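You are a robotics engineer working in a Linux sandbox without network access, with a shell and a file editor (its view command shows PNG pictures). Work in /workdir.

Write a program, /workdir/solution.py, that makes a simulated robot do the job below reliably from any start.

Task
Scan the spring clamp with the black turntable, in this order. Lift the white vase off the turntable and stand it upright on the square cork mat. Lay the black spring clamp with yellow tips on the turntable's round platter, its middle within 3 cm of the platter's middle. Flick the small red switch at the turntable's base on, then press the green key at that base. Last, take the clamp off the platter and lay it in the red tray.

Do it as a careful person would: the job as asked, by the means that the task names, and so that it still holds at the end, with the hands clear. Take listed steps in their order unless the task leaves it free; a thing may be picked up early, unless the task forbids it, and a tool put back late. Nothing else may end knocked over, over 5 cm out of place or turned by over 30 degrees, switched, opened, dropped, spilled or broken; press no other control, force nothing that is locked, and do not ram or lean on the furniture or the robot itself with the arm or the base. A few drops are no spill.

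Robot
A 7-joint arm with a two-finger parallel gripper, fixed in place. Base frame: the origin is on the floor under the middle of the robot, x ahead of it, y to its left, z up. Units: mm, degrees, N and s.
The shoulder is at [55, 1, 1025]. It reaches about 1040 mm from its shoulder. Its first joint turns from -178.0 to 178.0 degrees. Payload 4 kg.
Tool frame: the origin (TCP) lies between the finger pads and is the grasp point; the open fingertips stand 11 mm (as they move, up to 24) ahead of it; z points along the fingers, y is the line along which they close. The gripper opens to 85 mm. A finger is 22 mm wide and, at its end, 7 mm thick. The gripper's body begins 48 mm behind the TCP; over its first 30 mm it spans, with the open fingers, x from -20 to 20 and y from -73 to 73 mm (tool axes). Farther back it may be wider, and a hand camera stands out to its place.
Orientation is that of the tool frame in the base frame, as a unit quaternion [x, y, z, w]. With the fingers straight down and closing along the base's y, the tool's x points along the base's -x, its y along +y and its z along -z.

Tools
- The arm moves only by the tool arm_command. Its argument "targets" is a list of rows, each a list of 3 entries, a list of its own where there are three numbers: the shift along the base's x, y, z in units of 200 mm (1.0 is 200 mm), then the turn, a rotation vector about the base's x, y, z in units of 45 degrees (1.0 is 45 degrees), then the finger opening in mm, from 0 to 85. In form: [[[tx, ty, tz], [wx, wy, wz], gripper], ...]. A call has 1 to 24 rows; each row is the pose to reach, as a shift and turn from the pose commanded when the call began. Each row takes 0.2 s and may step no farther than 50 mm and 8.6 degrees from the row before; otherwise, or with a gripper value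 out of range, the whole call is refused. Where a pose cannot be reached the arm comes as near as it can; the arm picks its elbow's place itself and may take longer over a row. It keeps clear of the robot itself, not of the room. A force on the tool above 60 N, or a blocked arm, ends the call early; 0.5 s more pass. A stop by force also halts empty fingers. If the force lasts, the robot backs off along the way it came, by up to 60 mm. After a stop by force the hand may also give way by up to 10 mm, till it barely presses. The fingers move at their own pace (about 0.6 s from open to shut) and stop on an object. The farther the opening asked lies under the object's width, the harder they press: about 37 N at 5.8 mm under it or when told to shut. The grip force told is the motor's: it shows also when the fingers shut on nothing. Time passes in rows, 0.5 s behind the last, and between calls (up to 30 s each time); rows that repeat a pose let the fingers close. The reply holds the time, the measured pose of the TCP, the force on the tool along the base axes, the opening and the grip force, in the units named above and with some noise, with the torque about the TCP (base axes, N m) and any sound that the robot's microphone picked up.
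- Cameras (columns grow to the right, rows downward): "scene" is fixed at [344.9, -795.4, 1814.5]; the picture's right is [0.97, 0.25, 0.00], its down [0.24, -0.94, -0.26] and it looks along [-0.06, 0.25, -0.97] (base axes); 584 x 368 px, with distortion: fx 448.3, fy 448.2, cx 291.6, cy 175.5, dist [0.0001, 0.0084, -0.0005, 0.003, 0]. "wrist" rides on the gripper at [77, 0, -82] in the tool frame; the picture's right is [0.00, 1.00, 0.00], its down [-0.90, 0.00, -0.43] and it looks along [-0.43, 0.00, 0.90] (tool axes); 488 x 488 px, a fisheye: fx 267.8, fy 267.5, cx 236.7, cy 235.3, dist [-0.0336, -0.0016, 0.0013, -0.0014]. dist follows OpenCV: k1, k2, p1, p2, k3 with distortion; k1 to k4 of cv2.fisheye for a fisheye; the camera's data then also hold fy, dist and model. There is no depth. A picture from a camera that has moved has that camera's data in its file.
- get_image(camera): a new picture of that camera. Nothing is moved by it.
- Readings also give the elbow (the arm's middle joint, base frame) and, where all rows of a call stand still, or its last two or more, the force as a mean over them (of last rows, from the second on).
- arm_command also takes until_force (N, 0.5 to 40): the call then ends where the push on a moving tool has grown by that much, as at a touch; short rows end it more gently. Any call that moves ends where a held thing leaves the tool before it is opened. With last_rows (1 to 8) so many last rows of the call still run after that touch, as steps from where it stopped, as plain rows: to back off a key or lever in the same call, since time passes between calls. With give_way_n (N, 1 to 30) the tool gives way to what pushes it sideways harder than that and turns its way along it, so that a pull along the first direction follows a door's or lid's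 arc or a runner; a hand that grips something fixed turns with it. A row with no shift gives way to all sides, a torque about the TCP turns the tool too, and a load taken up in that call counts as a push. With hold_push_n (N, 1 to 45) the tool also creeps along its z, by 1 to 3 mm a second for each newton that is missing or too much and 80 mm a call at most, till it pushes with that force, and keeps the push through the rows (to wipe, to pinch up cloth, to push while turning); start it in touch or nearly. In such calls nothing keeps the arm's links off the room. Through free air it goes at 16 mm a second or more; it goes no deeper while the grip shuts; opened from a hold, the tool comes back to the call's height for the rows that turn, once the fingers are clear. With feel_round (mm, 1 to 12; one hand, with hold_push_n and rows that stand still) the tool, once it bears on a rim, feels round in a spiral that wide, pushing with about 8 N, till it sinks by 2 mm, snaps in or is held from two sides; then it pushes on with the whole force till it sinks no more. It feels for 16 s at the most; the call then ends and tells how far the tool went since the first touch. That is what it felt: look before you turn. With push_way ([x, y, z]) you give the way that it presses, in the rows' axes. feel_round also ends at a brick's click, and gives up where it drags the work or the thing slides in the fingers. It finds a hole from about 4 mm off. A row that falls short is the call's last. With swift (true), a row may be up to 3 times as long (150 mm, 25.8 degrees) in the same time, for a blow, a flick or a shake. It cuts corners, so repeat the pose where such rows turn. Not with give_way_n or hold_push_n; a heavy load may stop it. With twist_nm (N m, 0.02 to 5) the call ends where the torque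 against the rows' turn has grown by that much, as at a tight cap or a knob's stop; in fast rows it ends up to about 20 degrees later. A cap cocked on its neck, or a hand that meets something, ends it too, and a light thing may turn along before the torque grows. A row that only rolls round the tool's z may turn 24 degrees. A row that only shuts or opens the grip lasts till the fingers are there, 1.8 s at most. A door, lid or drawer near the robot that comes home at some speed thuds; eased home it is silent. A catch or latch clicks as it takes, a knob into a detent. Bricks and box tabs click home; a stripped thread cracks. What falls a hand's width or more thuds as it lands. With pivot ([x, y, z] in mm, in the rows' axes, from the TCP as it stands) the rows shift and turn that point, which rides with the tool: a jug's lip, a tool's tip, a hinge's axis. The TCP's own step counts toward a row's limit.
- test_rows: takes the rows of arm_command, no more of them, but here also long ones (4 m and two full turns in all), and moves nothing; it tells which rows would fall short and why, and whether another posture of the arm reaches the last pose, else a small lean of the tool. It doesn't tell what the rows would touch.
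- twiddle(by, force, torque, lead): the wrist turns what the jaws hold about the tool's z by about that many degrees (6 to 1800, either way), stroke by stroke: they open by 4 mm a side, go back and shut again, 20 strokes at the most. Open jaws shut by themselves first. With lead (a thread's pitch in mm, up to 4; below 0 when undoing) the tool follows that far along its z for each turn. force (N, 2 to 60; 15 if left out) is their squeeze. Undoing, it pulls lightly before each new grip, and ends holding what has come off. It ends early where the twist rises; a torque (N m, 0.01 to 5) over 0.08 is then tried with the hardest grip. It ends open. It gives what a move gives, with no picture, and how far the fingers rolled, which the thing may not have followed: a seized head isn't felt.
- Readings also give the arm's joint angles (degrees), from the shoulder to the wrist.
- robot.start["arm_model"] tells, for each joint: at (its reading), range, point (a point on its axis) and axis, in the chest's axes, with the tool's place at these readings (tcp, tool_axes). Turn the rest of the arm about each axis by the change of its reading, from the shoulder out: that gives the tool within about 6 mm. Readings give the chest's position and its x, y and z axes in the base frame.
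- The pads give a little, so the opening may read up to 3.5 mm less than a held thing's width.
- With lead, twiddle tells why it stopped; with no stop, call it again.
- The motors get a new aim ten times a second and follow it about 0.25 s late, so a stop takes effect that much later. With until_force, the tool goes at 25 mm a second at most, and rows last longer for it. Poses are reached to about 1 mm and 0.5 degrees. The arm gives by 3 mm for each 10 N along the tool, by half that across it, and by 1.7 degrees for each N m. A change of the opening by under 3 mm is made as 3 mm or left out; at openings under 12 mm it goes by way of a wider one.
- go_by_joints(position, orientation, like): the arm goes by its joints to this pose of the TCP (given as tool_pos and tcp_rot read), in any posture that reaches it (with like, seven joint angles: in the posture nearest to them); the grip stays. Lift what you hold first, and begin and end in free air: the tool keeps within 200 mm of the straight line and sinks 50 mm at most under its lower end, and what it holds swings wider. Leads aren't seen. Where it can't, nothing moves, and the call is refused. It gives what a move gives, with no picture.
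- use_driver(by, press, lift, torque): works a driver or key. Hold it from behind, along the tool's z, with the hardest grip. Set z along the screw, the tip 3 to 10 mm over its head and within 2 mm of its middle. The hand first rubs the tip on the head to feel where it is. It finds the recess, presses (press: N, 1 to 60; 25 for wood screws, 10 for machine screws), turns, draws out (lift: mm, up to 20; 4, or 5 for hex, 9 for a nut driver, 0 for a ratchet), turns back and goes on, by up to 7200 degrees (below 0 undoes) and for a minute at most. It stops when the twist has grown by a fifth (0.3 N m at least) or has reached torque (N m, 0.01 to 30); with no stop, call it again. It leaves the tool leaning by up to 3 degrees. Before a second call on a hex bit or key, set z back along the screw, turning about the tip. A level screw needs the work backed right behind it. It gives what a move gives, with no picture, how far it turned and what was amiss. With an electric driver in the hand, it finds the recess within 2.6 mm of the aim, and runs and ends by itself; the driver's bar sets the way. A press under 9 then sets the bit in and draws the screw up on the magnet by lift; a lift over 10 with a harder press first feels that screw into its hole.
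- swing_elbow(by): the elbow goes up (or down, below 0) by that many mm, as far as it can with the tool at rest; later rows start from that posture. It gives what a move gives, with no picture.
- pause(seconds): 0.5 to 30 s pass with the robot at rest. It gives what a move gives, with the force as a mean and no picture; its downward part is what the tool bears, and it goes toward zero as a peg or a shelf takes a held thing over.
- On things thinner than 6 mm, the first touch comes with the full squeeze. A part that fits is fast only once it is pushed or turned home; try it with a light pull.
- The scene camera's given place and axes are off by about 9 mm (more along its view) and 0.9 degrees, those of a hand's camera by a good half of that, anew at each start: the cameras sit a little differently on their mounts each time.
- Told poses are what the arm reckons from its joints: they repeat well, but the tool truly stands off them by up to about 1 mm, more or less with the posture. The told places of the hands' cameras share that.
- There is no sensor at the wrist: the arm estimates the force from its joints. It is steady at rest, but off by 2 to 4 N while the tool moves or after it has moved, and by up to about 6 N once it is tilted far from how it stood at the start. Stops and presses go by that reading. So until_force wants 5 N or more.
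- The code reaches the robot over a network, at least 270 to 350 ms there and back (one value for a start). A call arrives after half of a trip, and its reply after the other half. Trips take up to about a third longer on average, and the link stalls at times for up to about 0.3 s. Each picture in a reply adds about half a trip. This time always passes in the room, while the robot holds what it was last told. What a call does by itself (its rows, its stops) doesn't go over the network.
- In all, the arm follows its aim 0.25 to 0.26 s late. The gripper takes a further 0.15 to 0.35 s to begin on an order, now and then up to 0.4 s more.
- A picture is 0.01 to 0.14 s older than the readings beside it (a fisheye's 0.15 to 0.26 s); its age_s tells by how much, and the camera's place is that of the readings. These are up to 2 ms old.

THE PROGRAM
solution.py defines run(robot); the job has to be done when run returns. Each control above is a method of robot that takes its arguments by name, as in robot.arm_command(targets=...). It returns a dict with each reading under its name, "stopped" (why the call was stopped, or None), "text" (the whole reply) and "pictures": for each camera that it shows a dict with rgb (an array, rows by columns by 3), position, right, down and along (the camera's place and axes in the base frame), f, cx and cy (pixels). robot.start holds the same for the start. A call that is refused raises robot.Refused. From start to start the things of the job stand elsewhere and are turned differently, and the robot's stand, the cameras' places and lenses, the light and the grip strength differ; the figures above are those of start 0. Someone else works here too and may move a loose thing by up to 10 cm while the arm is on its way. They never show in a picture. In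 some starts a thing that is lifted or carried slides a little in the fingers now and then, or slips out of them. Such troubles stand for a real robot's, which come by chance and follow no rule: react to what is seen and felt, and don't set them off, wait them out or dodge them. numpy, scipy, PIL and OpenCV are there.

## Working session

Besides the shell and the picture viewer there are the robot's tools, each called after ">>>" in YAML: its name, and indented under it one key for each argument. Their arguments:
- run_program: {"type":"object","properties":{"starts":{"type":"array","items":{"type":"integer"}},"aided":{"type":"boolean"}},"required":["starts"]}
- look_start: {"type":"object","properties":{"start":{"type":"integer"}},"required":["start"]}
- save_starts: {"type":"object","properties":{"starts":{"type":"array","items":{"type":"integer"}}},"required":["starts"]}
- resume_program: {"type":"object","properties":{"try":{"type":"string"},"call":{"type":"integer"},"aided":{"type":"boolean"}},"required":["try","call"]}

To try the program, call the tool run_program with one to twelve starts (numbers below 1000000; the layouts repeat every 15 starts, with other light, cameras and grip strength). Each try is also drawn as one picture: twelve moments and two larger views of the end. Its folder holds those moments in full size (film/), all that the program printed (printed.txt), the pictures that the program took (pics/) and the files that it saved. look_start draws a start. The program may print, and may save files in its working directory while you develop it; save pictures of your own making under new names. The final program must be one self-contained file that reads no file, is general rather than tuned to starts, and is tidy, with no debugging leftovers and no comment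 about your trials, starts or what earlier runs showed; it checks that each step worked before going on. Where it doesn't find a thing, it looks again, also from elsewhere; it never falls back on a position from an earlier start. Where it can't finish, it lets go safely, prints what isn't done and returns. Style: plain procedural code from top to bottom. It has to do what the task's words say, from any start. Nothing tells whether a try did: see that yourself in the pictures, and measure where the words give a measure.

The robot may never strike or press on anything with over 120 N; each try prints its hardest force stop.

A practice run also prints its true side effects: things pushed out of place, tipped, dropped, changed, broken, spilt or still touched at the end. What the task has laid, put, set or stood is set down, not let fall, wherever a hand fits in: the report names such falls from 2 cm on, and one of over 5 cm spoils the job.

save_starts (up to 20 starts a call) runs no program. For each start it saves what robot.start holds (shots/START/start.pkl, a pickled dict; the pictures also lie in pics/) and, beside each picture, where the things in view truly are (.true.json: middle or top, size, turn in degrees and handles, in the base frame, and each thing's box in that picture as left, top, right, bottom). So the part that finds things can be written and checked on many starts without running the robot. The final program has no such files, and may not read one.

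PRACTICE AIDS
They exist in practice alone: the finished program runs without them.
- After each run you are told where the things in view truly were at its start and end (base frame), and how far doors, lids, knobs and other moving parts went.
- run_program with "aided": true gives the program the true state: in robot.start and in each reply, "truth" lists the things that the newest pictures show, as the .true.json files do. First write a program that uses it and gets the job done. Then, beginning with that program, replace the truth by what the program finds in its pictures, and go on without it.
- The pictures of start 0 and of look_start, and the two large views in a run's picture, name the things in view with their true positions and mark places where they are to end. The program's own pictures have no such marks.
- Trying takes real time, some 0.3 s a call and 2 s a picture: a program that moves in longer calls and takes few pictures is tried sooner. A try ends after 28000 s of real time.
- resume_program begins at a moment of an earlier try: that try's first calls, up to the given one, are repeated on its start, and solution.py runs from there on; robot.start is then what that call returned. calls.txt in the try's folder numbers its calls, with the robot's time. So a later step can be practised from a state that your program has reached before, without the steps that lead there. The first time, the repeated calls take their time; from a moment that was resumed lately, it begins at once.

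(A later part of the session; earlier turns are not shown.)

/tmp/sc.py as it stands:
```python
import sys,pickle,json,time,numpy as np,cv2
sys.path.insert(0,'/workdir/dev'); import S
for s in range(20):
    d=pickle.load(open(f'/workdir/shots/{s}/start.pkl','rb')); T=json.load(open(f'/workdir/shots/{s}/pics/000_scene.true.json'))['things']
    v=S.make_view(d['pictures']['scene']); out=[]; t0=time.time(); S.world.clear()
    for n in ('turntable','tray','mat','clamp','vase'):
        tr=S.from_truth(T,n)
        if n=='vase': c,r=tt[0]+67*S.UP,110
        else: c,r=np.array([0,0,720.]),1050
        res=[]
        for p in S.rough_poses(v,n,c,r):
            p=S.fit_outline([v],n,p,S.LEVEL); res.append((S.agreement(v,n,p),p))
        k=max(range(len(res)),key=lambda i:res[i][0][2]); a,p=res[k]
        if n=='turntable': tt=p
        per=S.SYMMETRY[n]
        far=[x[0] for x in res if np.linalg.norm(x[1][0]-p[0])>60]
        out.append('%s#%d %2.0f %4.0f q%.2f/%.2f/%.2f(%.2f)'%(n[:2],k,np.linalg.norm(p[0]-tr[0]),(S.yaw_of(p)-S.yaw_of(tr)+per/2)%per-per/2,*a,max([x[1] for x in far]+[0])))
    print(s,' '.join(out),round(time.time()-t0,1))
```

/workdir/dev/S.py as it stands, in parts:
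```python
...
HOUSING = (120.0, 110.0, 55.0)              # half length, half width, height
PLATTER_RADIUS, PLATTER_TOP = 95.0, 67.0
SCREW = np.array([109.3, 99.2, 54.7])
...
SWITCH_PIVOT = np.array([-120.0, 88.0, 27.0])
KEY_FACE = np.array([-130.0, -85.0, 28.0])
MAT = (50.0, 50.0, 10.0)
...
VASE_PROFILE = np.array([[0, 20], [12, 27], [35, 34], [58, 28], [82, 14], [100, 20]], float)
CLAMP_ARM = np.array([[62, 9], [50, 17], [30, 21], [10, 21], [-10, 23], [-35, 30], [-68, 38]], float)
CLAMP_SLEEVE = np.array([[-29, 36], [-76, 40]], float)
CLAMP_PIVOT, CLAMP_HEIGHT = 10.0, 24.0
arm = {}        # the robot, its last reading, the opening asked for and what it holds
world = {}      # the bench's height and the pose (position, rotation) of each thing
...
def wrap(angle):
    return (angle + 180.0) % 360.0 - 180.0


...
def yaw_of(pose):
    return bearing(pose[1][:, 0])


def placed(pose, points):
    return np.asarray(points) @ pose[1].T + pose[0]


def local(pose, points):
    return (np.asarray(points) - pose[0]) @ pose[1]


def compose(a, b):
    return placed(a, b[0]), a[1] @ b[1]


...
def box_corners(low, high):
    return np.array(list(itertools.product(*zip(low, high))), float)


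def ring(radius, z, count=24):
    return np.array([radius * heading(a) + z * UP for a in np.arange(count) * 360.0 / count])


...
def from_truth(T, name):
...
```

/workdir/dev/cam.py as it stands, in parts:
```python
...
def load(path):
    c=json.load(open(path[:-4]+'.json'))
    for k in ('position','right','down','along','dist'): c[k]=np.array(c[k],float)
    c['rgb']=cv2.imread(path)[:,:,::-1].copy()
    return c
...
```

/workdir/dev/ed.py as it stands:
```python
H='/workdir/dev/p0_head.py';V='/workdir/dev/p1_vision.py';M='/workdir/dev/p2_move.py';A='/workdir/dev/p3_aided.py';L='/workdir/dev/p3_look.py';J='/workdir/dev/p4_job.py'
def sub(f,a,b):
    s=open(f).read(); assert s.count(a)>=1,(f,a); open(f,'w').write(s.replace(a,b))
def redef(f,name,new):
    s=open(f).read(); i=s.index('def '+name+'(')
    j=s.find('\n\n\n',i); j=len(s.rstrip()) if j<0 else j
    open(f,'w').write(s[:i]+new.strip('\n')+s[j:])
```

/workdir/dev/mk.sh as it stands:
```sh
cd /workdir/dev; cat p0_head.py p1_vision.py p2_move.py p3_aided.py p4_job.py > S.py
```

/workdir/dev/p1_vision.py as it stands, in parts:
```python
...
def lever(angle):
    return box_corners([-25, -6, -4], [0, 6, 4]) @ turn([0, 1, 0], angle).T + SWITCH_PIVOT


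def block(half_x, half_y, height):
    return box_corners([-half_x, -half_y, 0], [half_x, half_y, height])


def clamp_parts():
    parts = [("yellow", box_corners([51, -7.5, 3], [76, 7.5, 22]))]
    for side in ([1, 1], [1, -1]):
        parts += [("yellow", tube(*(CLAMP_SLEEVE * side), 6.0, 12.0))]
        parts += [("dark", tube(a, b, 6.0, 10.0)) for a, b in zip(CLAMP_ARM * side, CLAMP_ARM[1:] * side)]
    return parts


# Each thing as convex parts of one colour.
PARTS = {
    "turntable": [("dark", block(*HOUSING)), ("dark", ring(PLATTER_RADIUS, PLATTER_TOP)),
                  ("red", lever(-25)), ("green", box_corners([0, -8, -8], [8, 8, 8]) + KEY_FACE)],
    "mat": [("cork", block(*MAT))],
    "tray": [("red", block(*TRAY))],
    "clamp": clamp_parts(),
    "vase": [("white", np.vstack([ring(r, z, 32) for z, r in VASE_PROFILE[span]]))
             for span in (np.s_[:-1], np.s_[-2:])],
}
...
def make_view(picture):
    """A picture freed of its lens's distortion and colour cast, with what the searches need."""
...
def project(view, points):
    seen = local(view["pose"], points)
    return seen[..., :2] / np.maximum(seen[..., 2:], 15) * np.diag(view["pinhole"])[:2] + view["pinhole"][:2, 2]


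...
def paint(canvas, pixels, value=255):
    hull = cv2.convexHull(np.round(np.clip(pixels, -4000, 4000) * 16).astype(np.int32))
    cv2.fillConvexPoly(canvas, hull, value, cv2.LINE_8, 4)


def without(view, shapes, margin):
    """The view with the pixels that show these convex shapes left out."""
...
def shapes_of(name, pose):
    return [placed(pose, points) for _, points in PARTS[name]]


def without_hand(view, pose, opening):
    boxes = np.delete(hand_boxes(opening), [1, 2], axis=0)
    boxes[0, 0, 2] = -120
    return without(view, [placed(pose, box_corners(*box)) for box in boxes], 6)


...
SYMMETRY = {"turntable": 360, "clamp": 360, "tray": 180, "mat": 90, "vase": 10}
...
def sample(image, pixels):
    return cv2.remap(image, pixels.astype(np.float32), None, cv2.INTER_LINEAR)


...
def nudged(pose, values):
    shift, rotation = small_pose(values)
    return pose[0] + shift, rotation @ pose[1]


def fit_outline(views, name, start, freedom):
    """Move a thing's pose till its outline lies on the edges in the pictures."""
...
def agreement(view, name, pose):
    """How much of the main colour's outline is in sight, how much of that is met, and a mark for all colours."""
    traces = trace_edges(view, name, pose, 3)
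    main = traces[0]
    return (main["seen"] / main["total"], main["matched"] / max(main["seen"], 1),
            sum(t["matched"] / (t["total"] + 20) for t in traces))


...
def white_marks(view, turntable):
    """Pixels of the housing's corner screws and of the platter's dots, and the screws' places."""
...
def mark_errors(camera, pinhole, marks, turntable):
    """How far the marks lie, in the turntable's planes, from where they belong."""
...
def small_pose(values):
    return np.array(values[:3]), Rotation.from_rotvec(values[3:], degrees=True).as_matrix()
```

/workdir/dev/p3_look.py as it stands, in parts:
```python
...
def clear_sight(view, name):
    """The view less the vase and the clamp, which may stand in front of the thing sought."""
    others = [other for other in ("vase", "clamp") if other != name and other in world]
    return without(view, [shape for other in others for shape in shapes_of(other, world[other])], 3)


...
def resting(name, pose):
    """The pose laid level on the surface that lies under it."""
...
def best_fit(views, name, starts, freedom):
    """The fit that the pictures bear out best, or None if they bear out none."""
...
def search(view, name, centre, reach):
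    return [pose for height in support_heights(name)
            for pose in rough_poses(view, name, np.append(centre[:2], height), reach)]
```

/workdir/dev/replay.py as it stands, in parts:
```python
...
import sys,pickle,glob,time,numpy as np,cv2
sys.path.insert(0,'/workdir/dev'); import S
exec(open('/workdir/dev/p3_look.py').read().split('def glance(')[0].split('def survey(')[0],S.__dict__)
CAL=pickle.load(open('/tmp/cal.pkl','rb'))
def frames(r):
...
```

View /tmp/all.png

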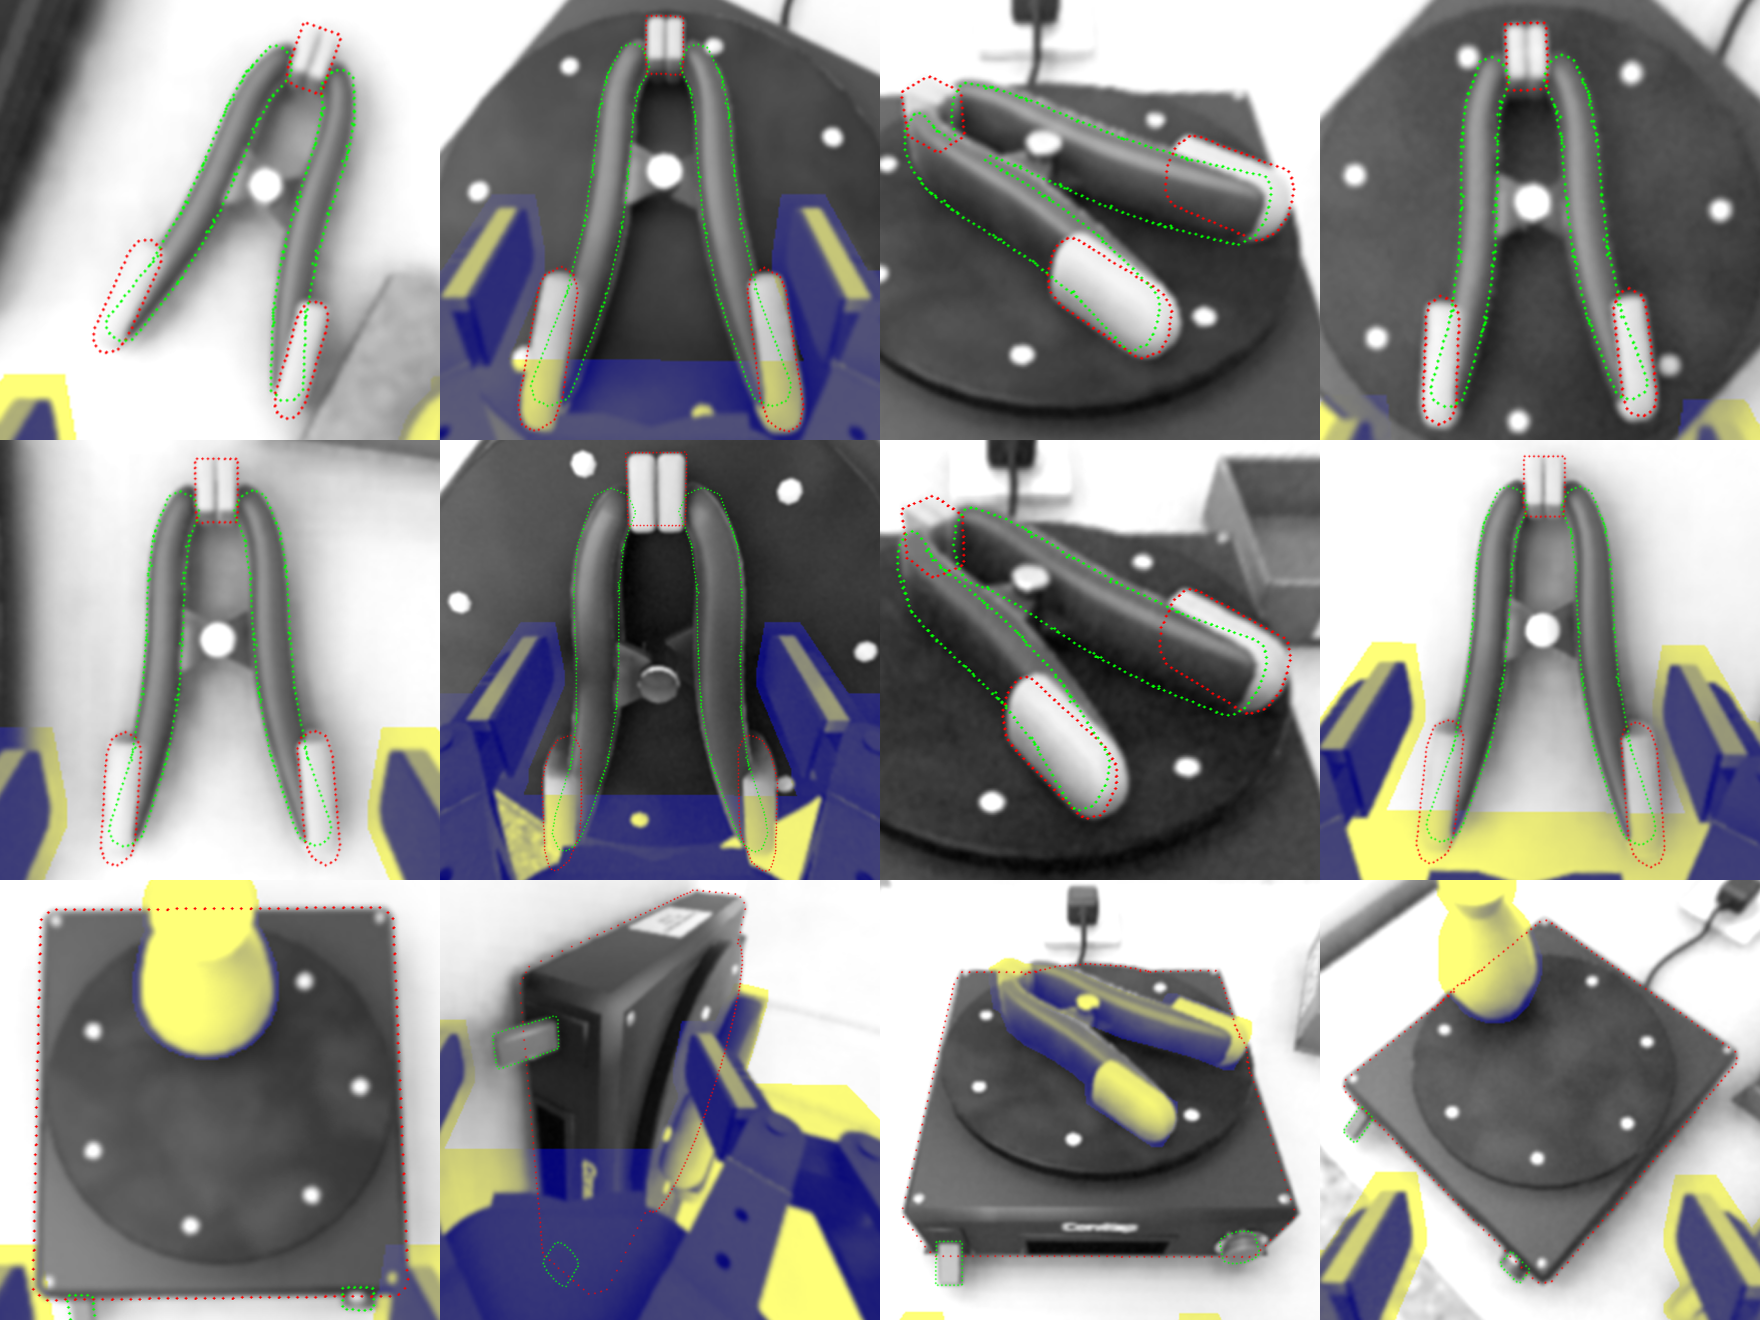

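```bash
cd /workdir; cat > /tmp/e3.py <<'E'
import sys; sys.path.insert(0,'/workdir/dev')
from ed import *
sub(H,'''CLAMP_ARM = np.array([[62, 9], [50, 17], [30, 21], [10, 21], [-10, 23], [-35, 30], [-68, 38]], float)
CLAMP_SLEEVE = np.array([[-29, 36], [-76, 40]], float)''','''CLAMP_ARM = np.array([[60, 14], [50, 18.4], [35, 20.6], [10, 21.5], [-12, 23.4], [-38, 28], [-66, 37]])
CLAMP_SLEEVE = np.array([[-36, 38], [-71.5, 40.5]])''')
sub(H,'PLATTER_RADIUS, PLATTER_TOP = 95.0, 67.0','PLATTER_RADIUS, PLATTER_TOP = 97.0, 67.0')
sub(H,'KEY_FACE = np.array([-130.0, -85.0, 28.0])','KEY_FACE = np.array([-130.0, -85.0, 27.5])')
redef(V,'tube','''
def tube(start, end, height, radii):
    """A bar with rounded ends that lies level between two points."""
    ball = np.vstack([ring(np.cos(a), np.sin(a), 8) for a in np.radians([-70, -35, 0, 35, 70])]) * radii
    return np.vstack([ball + [*point, height] for point in (start, end)])
''')
sub(V,'box_corners([-25, -6, -4], [0, 6, 4])','box_corners([-26.5, -7, -2], [0, 7, 3])')
redef(V,'clamp_parts','''
def clamp_parts():
    parts = [("yellow", box_corners([57, -8, 7], [75.5, 8, 24]))]
    for side in ([1, 1], [1, -1]):
        spine = CLAMP_ARM * side
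        parts += [("yellow", tube(*(CLAMP_SLEEVE * side), 13, [8.5, 6.6, 13]))]
        parts += [("dark", tube(a, b, 11, [7.3, 7.3, 12.7])) for a, b in zip(spine, spine[1:])]
    return parts


def turntable_parts():
    half_x, half_y, height = HOUSING
    housing = np.vstack([box_corners([-x, -y, 7.5], [x, y, top]) for x, y, top in (
        (half_x, half_y - 6, 47), (half_x - 6, half_y, 47), (half_x - 8, half_y - 8, height))])
    key = np.vstack([ring(9.7, depth, 12)[:, ::-1] for depth in (0, 12)]) + KEY_FACE
    return [("dark", housing), ("dark", ring(PLATTER_RADIUS, PLATTER_TOP)), ("red", lever(-25)), ("green", key)]
''')
sub(V,'''[("dark", block(*HOUSING)), ("dark", ring(PLATTER_RADIUS, PLATTER_TOP)),
                  ("red", lever(-25)), ("green", box_corners([0, -8, -8], [8, 8, 8]) + KEY_FACE)],''','turntable_parts(),')
E
python /tmp/e3.py; sh dev/mk.sh
cat > /tmp/r2.py <<'E'
import sys; sys.path.insert(0,'/workdir/dev')
from replay import *
rng=np.random.default_rng(0); R={}
for r in CAL:
    for i,d,v in frames(r):
        n=d['tag']
        if n=='switch':
            a=[S.sample(v['colours']['red'],S.project(v,S.placed(S.world['turntable'],S.lever(k)[:4].mean(0)*0.8+0.2*S.SWITCH_PIVOT))[None,None]).item() for k in(-25,25)]
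            print('sw',np.round(a,2),[t['now'] for t in d['truth'] if 'switch' in t['name']],end=';')
            continue
        tr=S.world[n]; v=S.clear_sight(v,n)
        p=S.fit_outline([v],n,S.resting(n,S.nudged(tr,[*rng.normal(0,3,2),0,0,0,rng.normal(0,2)])),S.LEVEL); per=S.SYMMETRY[n]
        e=S.local(tr,p[0]); dy=(S.yaw_of(p)-S.yaw_of(tr)+per/2)%per-per/2 if n!='vase' else 0; a=S.agreement(v,n,p)
        R.setdefault((n,bool(d['held'])),[]).append([np.hypot(*e[:2]),abs(dy),*a[:2]])
        if np.hypot(*e[:2])>2.5 or abs(dy)>2 or a[1]<0.65 or a[0]<0.3: print('\n',r,i,n,bool(d['held']),e.round(1),round(dy,1),np.round(a,2),end='')
print()
for k,x in R.items(): print(k,len(x),np.percentile(x,[10,50,90],axis=0).T.round(2).tolist())
E
python /tmp/r2.py
```

```text
 runs/007_start0 2 turntable False [-0.5 -3.1  0. ] -0.3 [0.84 0.8  1.37]
 runs/007_start0 8 mat True [ 0.2  1.6 -0. ] 0.2 [0.12 0.95 0.11]
 runs/007_start0 10 clamp False [-1.7 -1.9 -0. ] 0.2 [1.   0.89 1.34]
 runs/007_start0 11 clamp False [-1.6 -2.5 -0. ] 0.1 [1.   0.91 1.39]
 runs/007_start0 12 clamp False [-2. -2.  0.] 0.0 [0.66 0.97 1.14]
 runs/007_start0 13 clamp False [-1.2 -1.1 -0. ] -0.9 [0.21 0.92 0.54]sw [0.98 0.56] [-0.0];
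 runs/007_start0 18 turntable False [-0.7 -1.3 -0. ] -0.3 [0.4  0.61 0.95]
 runs/007_start0 19 turntable False [ 0.2 -2.7  0. ] -0.1 [0.89 0.88 1.22]sw [0. 1.] [50.0];
 runs/007_start0 21 turntable False [-0.1 -2.7 -0. ] -0.5 [0.73 0.81 1.03]
 runs/007_start0 24 clamp False [-6.5  6.3  0. ] 8.0 [0.96 0.42 0.46]
 runs/007_start0 26 clamp False [ 6.1 11.   0. ] -0.6 [0.17 0.06 0.22]
 runs/007_start0 27 tray True [-0.   1.2 -0. ] 0.4 [0.16 1.   0.14]
 runs/007_start1 8 mat True [ 0.4 -2.4 -0. ] -0.1 [0.12 0.95 0.1 ]
 runs/007_start1 11 clamp False [-0.2 -2.6 -0. ] -0.1 [1.   0.94 1.47]
 runs/007_start1 15 clamp False [2.5 5.  0. ] 6.5 [1.   0.53 0.6 ]sw [0.81 0.8 ] [-0.0];
 runs/007_start1 18 turntable False [ 1.  -1.7  0. ] 0.1 [0.4  0.59 0.94]sw [0. 1.] [50.0];
 runs/007_start12 8 mat True [ 0.  -1.7  0. ] 0.1 [0.24 0.95 0.21]
 runs/007_start12 13 clamp False [-0.5  0.7  0. ] -0.7 [0.2  1.   0.46]
 runs/007_start12 15 clamp False [ 2.5 -0.8  0. ] 0.3 [1.   0.74 0.7 ]sw [1. 1.] [-0.0];
 runs/007_start12 18 turntable False [-1.5  0.3 -0. ] -0.1 [0.4  0.59 0.95]sw [0. 1.] [50.0];
 runs/007_start12 25 clamp False [5.  7.1 0. ] 6.3 [0.82 0.46 0.46]
 runs/007_start12 28 clamp False [ 1.4 -2.6 -1. ] 0.0 [1.   0.75 1.28]sw [1. 1.] [-0.0];
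 runs/007_start2 18 turntable False [-1.3 -0.5 -0. ] -0.1 [0.42 0.56 0.94]sw [0. 1.] [50.0];
 runs/007_start5 2 turntable False [1.2 1.3 0. ] -0.1 [0.85 0.62 1.21]
 runs/007_start5 8 mat True [ 0.4 -0.   0. ] -0.4 [0.26 1.   0.23]sw [1. 1.] [-0.0];
 runs/007_start5 22 turntable False [-0.4  0.1  0. ] -0.2 [0.44 0.49 0.94]sw [0. 1.] [50.0];
 runs/007_start5 25 turntable False [-1.4  2.   0. ] 1.4 [0.46 0.61 0.75]
 runs/007_start5 28 clamp False [-4.   7.1  0. ] 7.7 [1.   0.39 0.46]
 runs/007_start5 30 clamp False [ 0.4 -0.3  0. ] -0.4 [0.22 0.55 0.16]
 runs/007_start5 31 tray True [0.2 0.1 0. ] -0.2 [0.17 1.   0.15]
 runs/007_start5 32 clamp False [ 0.9 -2.3 -1. ] -0.4 [1.   0.65 1.2 ]
 runs/007_start9 8 vase False [-1.3  8.1 28. ] 0 [1.   0.37 0.29]
 runs/007_start9 9 vase False [-4.1 14.  28. ] 0 [1.   0.52 0.43]
 runs/007_start9 10 vase False [-3.5 13.7 28. ] 0 [1.   0.52 0.43]
 runs/007_start9 11 vase False [-3.3  9.6 28. ] 0 [1.   0.44 0.37]
 runs/007_start9 12 vase False [-3.2  9.3 28. ] 0 [1.   0.42 0.35]
 runs/007_start9 13 vase False [-3.3  9.5 28. ] 0 [1.   0.43 0.36]
 runs/007_start9 14 vase False [-3.4  9.  28. ] 0 [1.   0.44 0.37]
 runs/006_start3 2 turntable False [-0.9 -0.8  0. ] 0.1 [0.87 0.64 1.31]
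 runs/006_start3 8 mat True [-1.8 -0.3 -0. ] 0.1 [0.02 0.75 0.02]
 runs/006_start3 13 clamp False [-1.6 -0.6  0. ] -0.8 [0.21 0.96 0.52]sw [1. 1.] [-0.0];
 runs/006_start3 18 turntable False [-0.5 -1.  -0. ] -0.1 [0.4  0.63 0.96]sw [0. 1.] [50.0];
 runs/006_start3 25 clamp False [ 2.3 20.9 -0. ] -18.4 [0.21 0.67 0.18]
 runs/006_start3 27 tray True [-0.1  0.4  0. ] 0.2 [0.23 1.   0.21]
 runs/006_start7 1 turntable False [ 2.9 -1.1 -0. ] -0.0 [0.95 0.99 1.3 ]
 runs/006_start7 3 vase False [-1.7  2.5 -0. ] 0 [1.  1.  0.8]
 runs/006_start7 6 vase False [-1.9  2.2 -0. ] 0 [1.   0.95 0.84]
 runs/006_start7 8 mat True [-1.3 -1.6 -0. ] 0.3 [0.25 0.88 0.19]
 runs/006_start7 10 clamp False [ 1.7 -2.2 -0. ] 0.1 [1.   0.91 1.37]
 runs/006_start7 11 clamp False [ 1.5 -2.  -0. ] 0.1 [0.93 0.9  1.31]
 runs/006_start7 13 clamp False [ 1.5 -2.   0. ] 0.0 [0.35 0.74 0.65]
 runs/006_start7 14 clamp False [  5.   -5.1 -44. ] -2.2 [1.   0.44 0.74]
 runs/006_start7 15 clamp False [  4.4  -6.6 -44. ] -2.2 [1.   0.35 0.58]
 runs/006_start7 16 clamp False [ -2.8  -3.5 -44. ] 1.2 [1.   0.39 0.55]
 runs/006_start7 17 clamp False [  5.1  -9.  -44. ] -3.1 [0.93 0.19 0.32]
 runs/006_start7 18 clamp False [  1.4  -5.6 -42. ] -3.5 [1.   0.32 0.64]
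('turntable', False) 48 [[0.37, 1.17, 2.44], [0.01, 0.09, 0.28], [0.43, 0.82, 0.93], [0.61, 0.82, 0.99]]
('mat', False) 6 [[0.38, 0.84, 1.39], [0.09, 0.27, 0.54], [0.95, 1.0, 1.0], [0.94, 0.95, 0.97]]
('vase', False) 46 [[0.64, 1.27, 9.74], [0.0, 0.0, 0.0], [1.0, 1.0, 1.0], [0.48, 1.0, 1.0]]
('mat', True) 9 [[0.65, 1.67, 2.27], [0.08, 0.11, 0.37], [0.1, 0.25, 0.77], [0.85, 0.95, 0.96]]
('clamp', False) 73 [[0.35, 1.71, 6.87], [0.03, 0.26, 2.17], [0.33, 1.0, 1.0], [0.45, 0.85, 0.96]]
('turntable', True) 6 [[0.7, 1.15, 1.56], [0.02, 0.05, 0.09], [0.52, 0.53, 0.56], [0.86, 0.91, 0.98]]
('tray', False) 5 [[0.19, 0.74, 1.95], [0.01, 0.1, 0.56], [0.86, 0.89, 0.91], [0.97, 0.99, 0.99]]
('tray', True) 7 [[0.29, 1.1, 1.65], [0.1, 0.22, 0.46], [0.16, 0.44, 0.73], [0.99, 1.0, 1.0]]
```

```bash
cd /workdir; cat runs/007_start9/log.txt | cut -c1-260 | head -20; echo; cat runs/008_start9/printed.txt | cut -c1-260 | head -40; tail -32 solution.py; python - <<'E'
import pickle,numpy as np
for s in range(15):
    d=pickle.load(open(f'/workdir/shots/{s}/start.pkl','rb')); print(s,d['tool_pos'],d['joint angles'],d['chest position'])
print(d['arm_model'])
E
```

```text
grasp vase [813. 100. 856.] tilt 45 twist 0 room 255
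  width 59.2 43.6
place vase [ 402. -186.  799.] cost 2 twist 63 lean 0
   ended: chest axes: [[1.0, 0.0, 0.0], [0.0, 1.0, 0.0], [0.0, 0.0, 1.0]]
  set down False None 59.2 [502.6, -165.2, 873.3] [-77.9, 107.5, -126.1, 117.7, -86.8, -89.0, 175.6] t 46.2
TILTED {'name': 'plaster vase model', 'centre': [449.0, -292.0, 749.0], 'size': [68.0, 68.0, 100.0], 'yaw': -78.0, 'tilt': 102, 'foot_top_z': [692.0, 806.0]}
TILTED {'name': 'plaster vase model', 'centre': [449.0, -292.0, 749.0], 'size': [68.0, 68.0, 100.0], 'yaw': -78.0, 'tilt': 102, 'foot_top_z': [692.0, 806.0]}
MOVED vase [ 506. -162.  803.] -> [ 449. -292.  692.] 154 -78 tool [ 434.6 -136.   983. ] t 53.4
MOVED mat [ 419. -175.  720.] -> [ 411. -175.  720.] 7 5 tool [ 434.6 -136.   983. ] t 53.4
MOVED clamp [ 528. -106.  720.] -> [ 533. -100.  720.] -45 -43 tool [ 434.6 -136.   983. ] t 53.4
grasp vase [ 440. -293.  761.] tilt 45 twist 46 room 26
   ended: chest axes: [[1.0, 0.0, 0.0], [0.0, 1.0, 0.0], [0.0, 0.0, 1.0]]
  pick failed None t 58.9
TILTED {'name': 'plaster vase model', 'centre': [449.0, -292.0, 749.0], 'size': [68.0, 68.0, 100.0], 'yaw': -78.0, 'tilt': 102, 'foot_top_z': [692.0, 806.0]}
TILTED {'name': 'plaster vase model', 'centre': [449.0, -292.0, 749.0], 'size': [68.0, 68.0, 100.0], 'yaw': -78.0, 'tilt': 102, 'foot_top_z': [692.0, 806.0]}
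grasp vase [ 440. -293.  761.] tilt 45 twist 46 room 26
   ended: chest axes: [[1.0, 0.0, 0.0], [0.0, 1.0, 0.0], [0.0, 0.0, 1.0]]
  pick failed None t 66.4
TILTED {'name': 'plaster vase model', 'centre': [449.0, -292.0, 749.0], 'size': [68.0, 68.0, 100.0], 'yaw': -78.0, 'tilt': 102, 'foot_top_z': [692.0, 806.0]}
TILTED {'name': 'plaster vase model', 'centre': [449.0, -292.0, 749.0], 'size': [68.0, 68.0, 100.0], 'yaw': -78.0, 'tilt': 102, 'foot_top_z': [692.0, 806.0]}

[-18.8, 59.0, -51.3, 84.2, -79.9, -32.8, 107.3] [396.1, -123.0, 1246.0] [812.9, 99.2, 880.3]
{'stopped': None, 'text': 'every row is in reach', 'every row is in reach': '', 'pictures': {}}
{'stopped': None, 'text': 'would fall short: row 2 (row 2: joint 7 at its end (1 is at the shoulder); short by 111.0 mm and 0.0 degrees; no clear posture reaches the last pose from here)', 'would fall short': 'row 2 (row 2: joint 7 at its end (1 is at the shou
[3.5, 47.5, -7.1, 85.2, -118.1, -5.0, 121.3] [368.9, 13.0, 1310.1] [812.7, 100.3, 880.6] 45.8 None chest axes: [[1.0, 0.0, -0.0001], [0.0, 1.0, 0.0], [0.0001, 0.0, 1.0]]
[3.4, 47.5, -7.2, 85.2, -118.0, -5.0, 121.3] [368.9, 13.0, 1310.1] [812.7, 100.0, 880.4] 47.0 None chest axes: [[1.0, 0.0, -0.0001], [0.0, 1.0, 0.0], [0.0001, 0.0, 1.0]]
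every row is in reach
None ut of reach, approached as far as the arm can: row 5 (row 5: joint 7 at its end (1 is at the shoulder); short by 11.0 mm and 0.0 degrees)
joints allow a turn about the tool's z of: [350.0, 0.0]
chest position: [0.2, -0.1, 1024.8]
chest axes: [[1.0, 0.0, -0.0001], [0.0, 1.0, 0.0], [0.0001, 0.0, 1.0]] [1000.3, 99.4, 874.5] dict_keys(['stopped', 'text', 'time', 'tool_pos', 'tcp_rot', 'wrist_force', 'ft_torque', 'width', 'finger_force', 'joint angles', 'elbow', 'out of reach, approached as
        if (f0 - felt_force()) @ inward > 8:
            break
        move(shifted(arm["aim"], 1.5 * inward), 2, rest=2)
    move(shifted(before, -15 * inward), 8)
    move(backed_off(before, 60))


def run(robot):
    arm.update(robot=robot, reading=robot.start, opening=FULL_OPEN, held=None, clicks=0)
    arm["shoulder"] = np.array(robot.start["chest position"]) + [*robot.start["arm_model"]["point"][0][:2], 0]
    arm["aim"] = tool_pose()
    world.clear()
    try:
        survey()
        transfer("vase", "mat", plan_vase_placing, vase_on_mat)
        transfer("clamp", "turntable", plan_platter_placing, clamp_on_platter)
        flick_switch()
        press_key()
        transfer("clamp", "tray", plan_tray_placing, clamp_in_tray)
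        snap('scene', 'end')
    except Trouble as e:
        print('TROUBLE', e)

def run(robot):
    r = robot.pause(seconds=0.5)
    print(r['joint angles'], r['elbow'], r['tool_pos'])
    t = robot.test_rows(targets=[[[-1.0,-0.6,0],[0,0,0],0], [[-2.05,-1.4,0],[0,0,0.7],0]]); print({k:v for k,v in t.items() if k not in ('truth',)})
    t = robot.test_rows(targets=[[[0.1,0,0],[0,0,0],0], [[1.5,0,0],[0,0,0],0]]); print({k:v for k,v in t.items() if k not in ('truth',)})
    for i in range(2):
        r = robot.swing_elbow(by=300); print(r['joint angles'], r['elbow'], r['tool_pos'], r['time'], r['stopped'], r['text'].split('\n')[-1])
    t = robot.test_rows(targets=[[[-1.0,-0.6,0],[0,0,0],0], [[-2.05,-1.4,0],[0,0,0.7],0]]); print(t['text'])
    r = robot.arm_command(targets=[[[0.2*i,0,0],[0,0,0],0] for i in range(1,6)]); print(r['stopped'], r['text'][-300:], r['tool_pos'], r.keys())
0 [-12.9, -375.5, 1066.6] [-99.8, 10.3, 1.6, 91.2, -0.3, 78.6, -78.5] [0.1, 0.0, 1024.4]
1 [450.6, 90.4, 1100.6] [-33.7, 27.3, -74.9, 81.2, 26.2, 91.0, 140.9] [0.0, 0.1, 1024.8]
2 [460.3, -288.7, 1045.0] [-20.3, 26.6, 25.8, 73.9, -11.4, 81.9, -134.6] [-0.0, -0.1, 1024.9]
3 [294.3, -346.0, 1005.1] [-52.5, 17.1, 4.8, 93.9, -1.5, 69.1, -122.5] [0.1, -0.0, 1024.7]
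4 [448.0, 306.7, 1051.7] [31.9, 26.4, -10.4, 71.5, 4.5, 82.5, 138.1] [0.1, -0.1, 1024.9]
5 [150.0, 345.4, 1091.3] [74.3, 6.2, -1.0, 91.6, 0.1, 82.2, 104.7] [0.1, 0.0, 1024.9]
6 [510.0, -186.9, 1016.7] [0.8, 28.4, 38.4, 79.6, -17.7, 78.1, -142.1] [-0.1, -0.0, 1024.8]
7 [451.3, 133.5, 1005.6] [-15.7, 23.6, -49.3, 93.4, 18.9, 71.5, 142.8] [0.1, -0.1, 1024.9]
8 [87.4, 451.1, 1055.7] [86.4, 19.8, 0.0, 80.4, 0.0, 79.8, 93.6] [-0.2, 0.1, 1024.9]
9 [333.1, 316.9, 1064.4] [48.3, 15.0, -0.9, 85.5, 0.2, 79.4, 130.7] [0.1, -0.1, 1024.8]
10 [338.7, -310.7, 1059.8] [-47.8, 15.1, 0.6, 86.3, -0.2, 78.7, -131.5] [0.0, 0.1, 1024.9]
11 [464.1, 281.5, 1036.5] [27.5, 26.5, -11.8, 74.4, 5.2, 79.6, 141.0] [-0.2, -0.1, 1024.8]
12 [476.8, -262.5, 1018.2] [-11.9, 28.2, 33.5, 78.2, -15.5, 78.2, -134.4] [-0.1, 0.2, 1024.9]
13 [292.8, -355.0, 1005.1] [-55.5, 17.9, 1.9, 92.7, -0.6, 69.3, -122.4] [0.0, -0.1, 1024.8]
14 [503.8, -204.1, 1010.2] [-0.3, 29.1, 40.2, 80.3, -18.7, 77.3, -139.1] [-0.1, -0.1, 1024.9]
{'at': [-0.29, 29.09, 40.15, 80.29, -18.73, 77.32, -139.09], 'range': [[-175.0, 175.0], [-126.0, 126.0], [-175.0, 175.0], [2.0, 145.0], [-175.0, 175.0], [-117.0, 117.0], [-175.0, 175.0]], 'point': [[60.0, 0.0, -128.4], [60.0, -5.4, 0.0], [162.2, -12.3, 183.8], [268.1, -7.9, 365.7], [425.4, -136.3, 318.0], [503.6, -203.9, 294.9], [503.7, -203.9, 127.4]], 'axis': [[0.0, 0.0, 1.0], [0.005, 1.0, 0.0], [-0.4862, 0.0025, -0.8739], [0.5673, 0.7615, -0.3135], [-0.7371, 0.6393, 0.219], [0.6552, 0.7554, -0.0001], [-0.0004, 0.0005, 1.0]], 'slides': [False, False, False, False, False, False, False], 'tcp': [503.8, -203.9, -14.6], 'tool_axes': [[-1.0, 0.0005, -0.0004], [0.0005, 1.0, -0.0005], [0.0004, -0.0005, -1.0]]}
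```

```bash
cd /workdir; cat > /tmp/e4.py <<'E'
import sys; sys.path.insert(0,'/workdir/dev')
from ed import *
redef(L,'clear_sight','''
def clear_sight(view, name):
    """The view less the vase and the clamp where they may hide the thing sought, and less
    the false edges that the turntable's marks would give the clamp's black arms."""
    others = [other for other in ("vase", "clamp") if other != name and other in world]
    view = without(view, [shape for other in others for shape in shapes_of(other, world[other])], 3)
    if name == "clamp" and "turntable" in world:
        dark = view["colours"]["dark"].copy()
        for shape in shapes_of("turntable", world["turntable"]):
            paint(dark, project(view, shape), 1)
        view["colours"] = dict(view["colours"], dark=dark)
    return view
''')
s=open(L).read().rstrip('\n')+'''


def fit_marks(views, turntables, camera_freedom, turntable_freedom):
    """The camera's error and the turntable's pose that best explain the white marks, or None."""
    marks = [white_marks(view, turntable) for view, turntable in zip(views, turntables)]
    start = resting("turntable", turntables[0])
    freedom = np.r_[camera_freedom, turntable_freedom]

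    def unpack(values):
        values = values * freedom
        return compose(arm["camera error"], small_pose(values[:6])), nudged(start, values[6:])

    def errors(values):
        error, turntable = unpack(values)
        return np.concatenate([mark_errors(compose(view["told"], error), view["pinhole"], seen, turntable)
                               for view, seen in zip(views, marks)] + [0.4 * values])

    if min(len(screws) + len(dots) / 2 for screws, _, dots in marks) < 3:
        return None
    fit = least_squares(errors, np.zeros(12), loss="soft_l1", f_scale=0.5)
    return unpack(fit.x) if np.median(np.abs(fit.fun[:-12])) < 0.8 else None
'''
open(L,'w').write(s)
E
python /tmp/e4.py; sh dev/mk.sh
cat > /tmp/r3.py <<'E'
import sys; sys.path.insert(0,'/workdir/dev')
from replay import *
for r in CAL:
    D=pickle.load(open(r+'/dump.pkl','rb')); S.world.clear(); S.world['bench']=720.
    tr=S.from_truth(D[0]['truth'],'turntable'); S.world['vase']=S.from_truth(D[0]['truth'],'vase'); S.arm['camera error']=S.small_pose(np.zeros(6))
    vs=[S.clear_sight(S.without_hand(S.make_view(d['cam']),d['tool'],d['width']),'turntable') for d in D[:3] if d['tag']=='turntable']
    ts=[S.best_fit([v],'turntable',S.search(v,'turntable',tr[0]+[15,-15,0],60),S.ANY_HEIGHT) for v in vs]
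    print(r,[None if t is None else (round(S.wrap(S.yaw_of(t)-S.yaw_of(tr))),S.agreement(v,'turntable',t)[1].round(2).item()) for v,t in zip(vs,ts)])
    if any(t is None for t in ts): continue
    for zs in (20,2):
        e,t=S.fit_marks(vs,ts,(5,5,7,.5,.5,.5),(40,40,zs,.01,.01,10))
        print('   ',zs,S.local(tr,t[0]).round(1),round(S.wrap(S.yaw_of(t)-S.yaw_of(tr)),1),e[0].round(1),S.Rotation.from_matrix(e[1]).as_rotvec(degrees=True).round(2),CAL[r].round(1) if zs==2 else '')
E
python /tmp/r3.py; python /tmp/r2.py | grep -e clamp; python /tmp/sc.py | cut -c1-170
```

```text
runs/007_start0 [(0, 0.99), (0, 0.98), (-1, 0.81)]
    20 [-0.2 -0.9 -2.1] -0.3 [  1.3   2.9 -11.4] [0.1  0.25 0.13] 
    2 [-0.2 -0.9 -2. ] -0.3 [  1.3   2.8 -11.5] [0.09 0.25 0.12] [  1.8   2.  -11.7   0.    0.2  -0.2]
runs/007_start1 [(0, 0.99), (0, 0.98), (0, 0.72)]
    20 [ 0.1 -1.  -0.5] -0.9 [-2.4  2.  -8.3] [ 0.21 -0.18  0.72] 
    2 [ 0.1 -1.  -0.5] -0.9 [-2.4  2.  -8.4] [ 0.21 -0.18  0.72] [-0.3  1.2 -9.1  0.1 -0.4 -0.1]
runs/007_start12 [(-1, 0.99), (-1, 0.98), (0, 0.85)]
    20 [-0.1  0.6  2.4] -0.1 [-2.8  1.4 -9. ] [ 0.09  0.45 -0.57] 
    2 [-0.1  0.7  2.2] -0.1 [-2.8  1.6 -8.8] [ 0.11  0.44 -0.57] [-3.   1.6 -7.5  0.1  0.5 -0.7]
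runs/007_start2 [(0, 0.99), (0, 0.99), (0, 0.82)]
    20 [-0.2  0.6  0.6] 0.2 [0.8 2.4 5.3] [-0.1  -0.74  0.14] 
    2 [-0.2  0.6  0.6] 0.2 [0.8 2.4 5.4] [-0.1  -0.74  0.14] [-0.   2.2  5.9 -0.1 -0.6  0.3]
runs/007_start5 [(0, 0.99), (0, 0.99), (0, 0.63)]
    20 [0.3 0.7 0.3] 0.1 [-0.6 -0.8  4. ] [-0.17  0.05  0.19] 
    2 [0.3 0.7 0.3] 0.1 [-0.6 -0.7  4. ] [-0.17  0.05  0.19] [-1.5 -0.2  4.4 -0.1  0.2  0.3]
runs/007_start9 [(0, 0.98), (0, 0.98), (0, 0.7)]
    20 [-0.2 -0.2  0.6] -0.4 [-0.5 -5.2  5.6] [0.24 0.13 0.24] 
    2 [-0.2 -0.2  0.6] -0.4 [-0.5 -5.1  5.7] [0.25 0.13 0.24] [ 0.  -5.1  6.2  0.2  0.1 -0.1]
runs/006_start3 [(-1, 0.99), (-1, 0.98), (-1, 0.66)]
    20 [-0.6 -0.6 -1. ] -0.4 [ 1.7  3.7 -8. ] [-0.15 -0.45 -0.05] 
    2 [-0.6 -0.6 -0.9] -0.4 [ 1.7  3.6 -8. ] [-0.15 -0.45 -0.06] [ 2.2  3.6 -7.9 -0.1 -0.5 -0.5]
runs/006_start7 [(0, 0.99), (0, 0.99), (0, 0.89)]
    20 [ 2.3 -0.1  0.4] 1.0 [ 0.9 -6.7 -4.6] [-0.05 -0.58 -0.96] 
    2 [ 2.3 -0.1  0.4] 1.0 [ 0.9 -6.7 -4.5] [-0.05 -0.58 -0.95] [-1.2 -7.2 -4.2 -0.2 -0.4 -0. ]
 runs/007_start0 10 clamp False [-1.7 -1.9 -0. ] 0.2 [1.   0.89 1.34]
 runs/007_start0 11 clamp False [-1.6 -2.5 -0. ] 0.1 [1.   0.91 1.39]
 runs/007_start0 12 clamp False [-2. -2.  0.] 0.0 [0.66 0.97 1.14]
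 runs/007_start0 13 clamp False [-1.2 -1.1 -0. ] -0.9 [0.21 0.92 0.54]sw [0.98 0.56] [-0.0];
 runs/007_start0 26 clamp False [ 0.8 -0.9 -0. ] -0.8 [0.17 0.92 0.14]
 runs/007_start1 11 clamp False [-0.2 -2.6 -0. ] -0.1 [1.   0.94 1.47]sw [0.81 0.8 ] [-0.0];
 runs/007_start12 13 clamp False [-0.5  0.7  0. ] -0.7 [0.2  1.   0.46]
 runs/007_start12 15 clamp False [ 2.7 -0.8  0. ] 0.3 [1.   0.74 0.64]sw [1. 1.] [-0.0];
 runs/007_start12 28 clamp False [ 1.4 -2.6 -1. ] 0.0 [1.   0.75 1.28]sw [1. 1.] [-0.0];
 runs/007_start5 30 clamp False [2.4 1.3 0. ] -1.9 [0.23 0.65 0.14]
 runs/007_start5 32 clamp False [ 0.9 -2.3 -1. ] -0.4 [1.   0.65 1.2 ]
 runs/006_start3 13 clamp False [-1.6 -0.6  0. ] -0.8 [0.21 0.96 0.52]sw [1. 1.] [-0.0];
 runs/006_start3 25 clamp False [-0.5  0.9 -0. ] -1.2 [0.21 0.98 0.19]
 runs/006_start7 10 clamp False [ 1.7 -2.2 -0. ] 0.1 [1.   0.91 1.37]
 runs/006_start7 11 clamp False [ 1.5 -2.  -0. ] 0.1 [0.93 0.9  1.31]
 runs/006_start7 13 clamp False [ 1.5 -2.   0. ] 0.0 [0.35 0.74 0.65]
 runs/006_start7 14 clamp False [  4.8  -5.1 -44. ] -2.3 [1.   0.44 0.68]
 runs/006_start7 15 clamp False [  4.   -6.8 -44. ] -3.1 [1.   0.32 0.51]
 runs/006_start7 16 clamp False [ -0.7  -8.3 -44. ] -4.0 [1.   0.2  0.42]
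 runs/006_start7 17 clamp False [ -1.1 -10.4 -44. ] -5.0 [0.92 0.13 0.34]
 runs/006_start7 18 clamp False [  1.   -5.9 -42. ] -3.9 [1.   0.32 0.61]
('clamp', False) 73 [[0.35, 1.64, 2.83], [0.04, 0.24, 0.89], [0.33, 1.0, 1.0], [0.68, 0.88, 0.96]]
0 tu#0 10    0 q1.00/0.93/1.15(0.00) tr#0  4    1 q1.00/1.00/0.83(0.00) ma#0  9    1 q1.00/0.98/0.71(0.00) cl#0 11    1 q1.00/1.00/1.20(0.70) va#1  9    2 q1.00/1.00/0.67
1 tu#0  9    0 q1.00/0.99/1.30(0.00) tr#0  7    0 q1.00/1.00/0.80(0.00) ma#0  9    0 q1.00/1.00/0.71(0.00) cl#0 12   -0 q1.00/1.00/1.21(0.22) va#0  8   -5 q1.00/1.00/0.62
2 tu#0 22   -0 q1.00/1.00/1.40(0.00) tr#0 22   -1 q1.00/1.00/0.79(0.00) ma#0 21   -0 q1.00/1.00/0.69(0.00) cl#0 20   -1 q1.00/1.00/1.17(0.69) va#0 19   -4 q1.00/1.00/0.64
3 tu#0 12   -1 q1.00/0.92/1.23(0.00) tr#0 13   -0 q1.00/1.00/0.80(0.00) ma#0 16   -1 q1.00/1.00/0.70(0.00) cl#0 16   -1 q1.00/1.00/1.23(0.71) va#2 11   -3 q1.00/1.00/0.62
4 tu#0  7   -0 q0.87/0.82/1.16(0.00) tr#0  6    0 q1.00/0.83/0.69(0.00) ma#0  1   -0 q1.00/0.97/0.72(0.00) cl#0  5   -0 q1.00/0.84/1.14(0.63) va#0  4   -2 q1.00/1.00/0.66
5 tu#0  4    1 q1.00/0.93/1.40(0.00) tr#0  4    1 q1.00/0.84/0.65(0.00) ma#0  7    1 q1.00/1.00/0.67(0.00) cl#0  5    0 q1.00/0.97/1.07(0.56) va#0  3    0 q1.00/1.00/0.61
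6 tu#0 10    0 q1.00/0.99/1.40(0.00) tr#0  9    1 q1.00/1.00/0.81(0.00) ma#0 10    0 q1.00/1.00/0.71(0.00) cl#0 11    0 q1.00/0.97/1.17(0.30) va#0  8   -1 q1.00/1.00/0.63
7 tu#0 15    1 q1.00/0.99/1.27(0.00) tr#0 21    0 q1.00/1.00/0.81(0.00) ma#0 22    0 q1.00/1.00/0.71(0.00) cl#0 21    0 q1.00/1.00/1.21(0.30) va#2 15    2 q1.00/1.00/0.62
8 tu#0 15    1 q1.00/0.87/1.32(0.00) tr#0 14    1 q1.00/1.00/0.80(0.00) ma#0 12    1 q1.00/1.00/0.71(0.00) cl#0 10    1 q1.00/1.00/1.15(0.68) va#0 14    2 q1.00/1.00/0.62
9 tu#0 23   -2 q1.00/0.75/1.08(0.00) tr#0 16   -2 q1.00/1.00/0.78(0.00) ma#0 23   -2 q1.00/1.00/0.68(0.00) cl#0 20   -1 q1.00/1.00/1.19(0.72) va#0 19    1 q1.00/0.89/0.51
10 tu#0 16   -0 q1.00/0.99/1.33(0.00) tr#0 12    1 q1.00/1.00/0.79(0.00) ma#0 15    0 q1.00/1.00/0.69(0.00) cl#0 17   -0 q1.00/1.00/1.23(0.62) va#0 15    3 q1.00/1.00/0.6
11 tu#0 17   -0 q1.00/0.72/1.13(0.00) tr#0 18   -0 q1.00/0.85/0.66(0.00) ma#0 18   -0 q1.00/1.00/0.68(0.00) cl#0 19   -0 q1.00/0.97/1.10(0.69) va#0 16    1 q1.00/1.00/0.5
12 tu#0 11   -0 q1.00/0.94/1.37(0.00) tr#0 13   -0 q1.00/0.86/0.68(0.00) ma#0  8   -1 q1.00/1.00/0.70(0.00) cl#0  8   -1 q1.00/0.97/1.14(0.68) va#1 10   -1 q1.00/1.00/0.6
13 tu#0 17    0 q1.00/0.98/1.19(0.00) tr#0 16    1 q1.00/1.00/0.83(0.00) ma#0 18    0 q1.00/0.98/0.71(0.00) cl#3 15   -0 q1.00/0.97/1.18(0.34) va#1 15    1 q1.00/1.00/0.6
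14 tu#0 11    0 q1.00/0.72/0.97(0.00) tr#0  3    1 q1.00/1.00/0.79(0.00) ma#0  8    1 q1.00/0.98/0.70(0.00) cl#4  5    1 q1.00/0.84/1.08(0.00) va#1  8   -1 q1.00/1.00/0.6
15 tu#0 13   -0 q1.00/0.80/1.09(0.00) tr#0  8   -0 q1.00/1.00/0.78(0.00) ma#0 12   -0 q1.00/0.98/0.66(0.00) cl#3 11   -0 q1.00/0.94/1.21(0.69) va#0 13    3 q1.00/1.00/0.5
16 tu#0  8   -0 q1.00/0.99/1.24(0.00) tr#0  8    0 q1.00/1.00/0.82(0.00) ma#0  7   -0 q1.00/0.98/0.70(0.00) cl#2  9   -0 q1.00/1.00/1.20(0.41) va#1  7   -2 q1.00/1.00/0.6
17 tu#0 18    0 q1.00/0.51/0.94(0.00) tr#1 22   -0 q1.00/0.69/0.55(0.00) ma#0 16   -0 q1.00/1.00/0.70(0.00) cl#0 18    0 q1.00/1.00/1.18(0.78) va#1 21   -2 q1.00/1.00/0.6
18 tu#0  6    0 q1.00/0.78/1.06(0.00) tr#0  5    0 q1.00/1.00/0.81(0.00) ma#0  5    0 q1.00/1.00/0.70(0.00) cl#0  3   -0 q1.00/0.94/1.19(0.66) va#0  6   -3 q1.00/1.00/0.6
19 tu#0 19   -0 q1.00/0.99/1.43(0.00) tr#0 18    0 q1.00/0.85/0.69(0.00) ma#0 18   -0 q1.00/1.00/0.72(0.00) cl#0 18   -1 q1.00/0.98/1.16(0.65) va#0 18    5 q1.00/1.00/0.6
```

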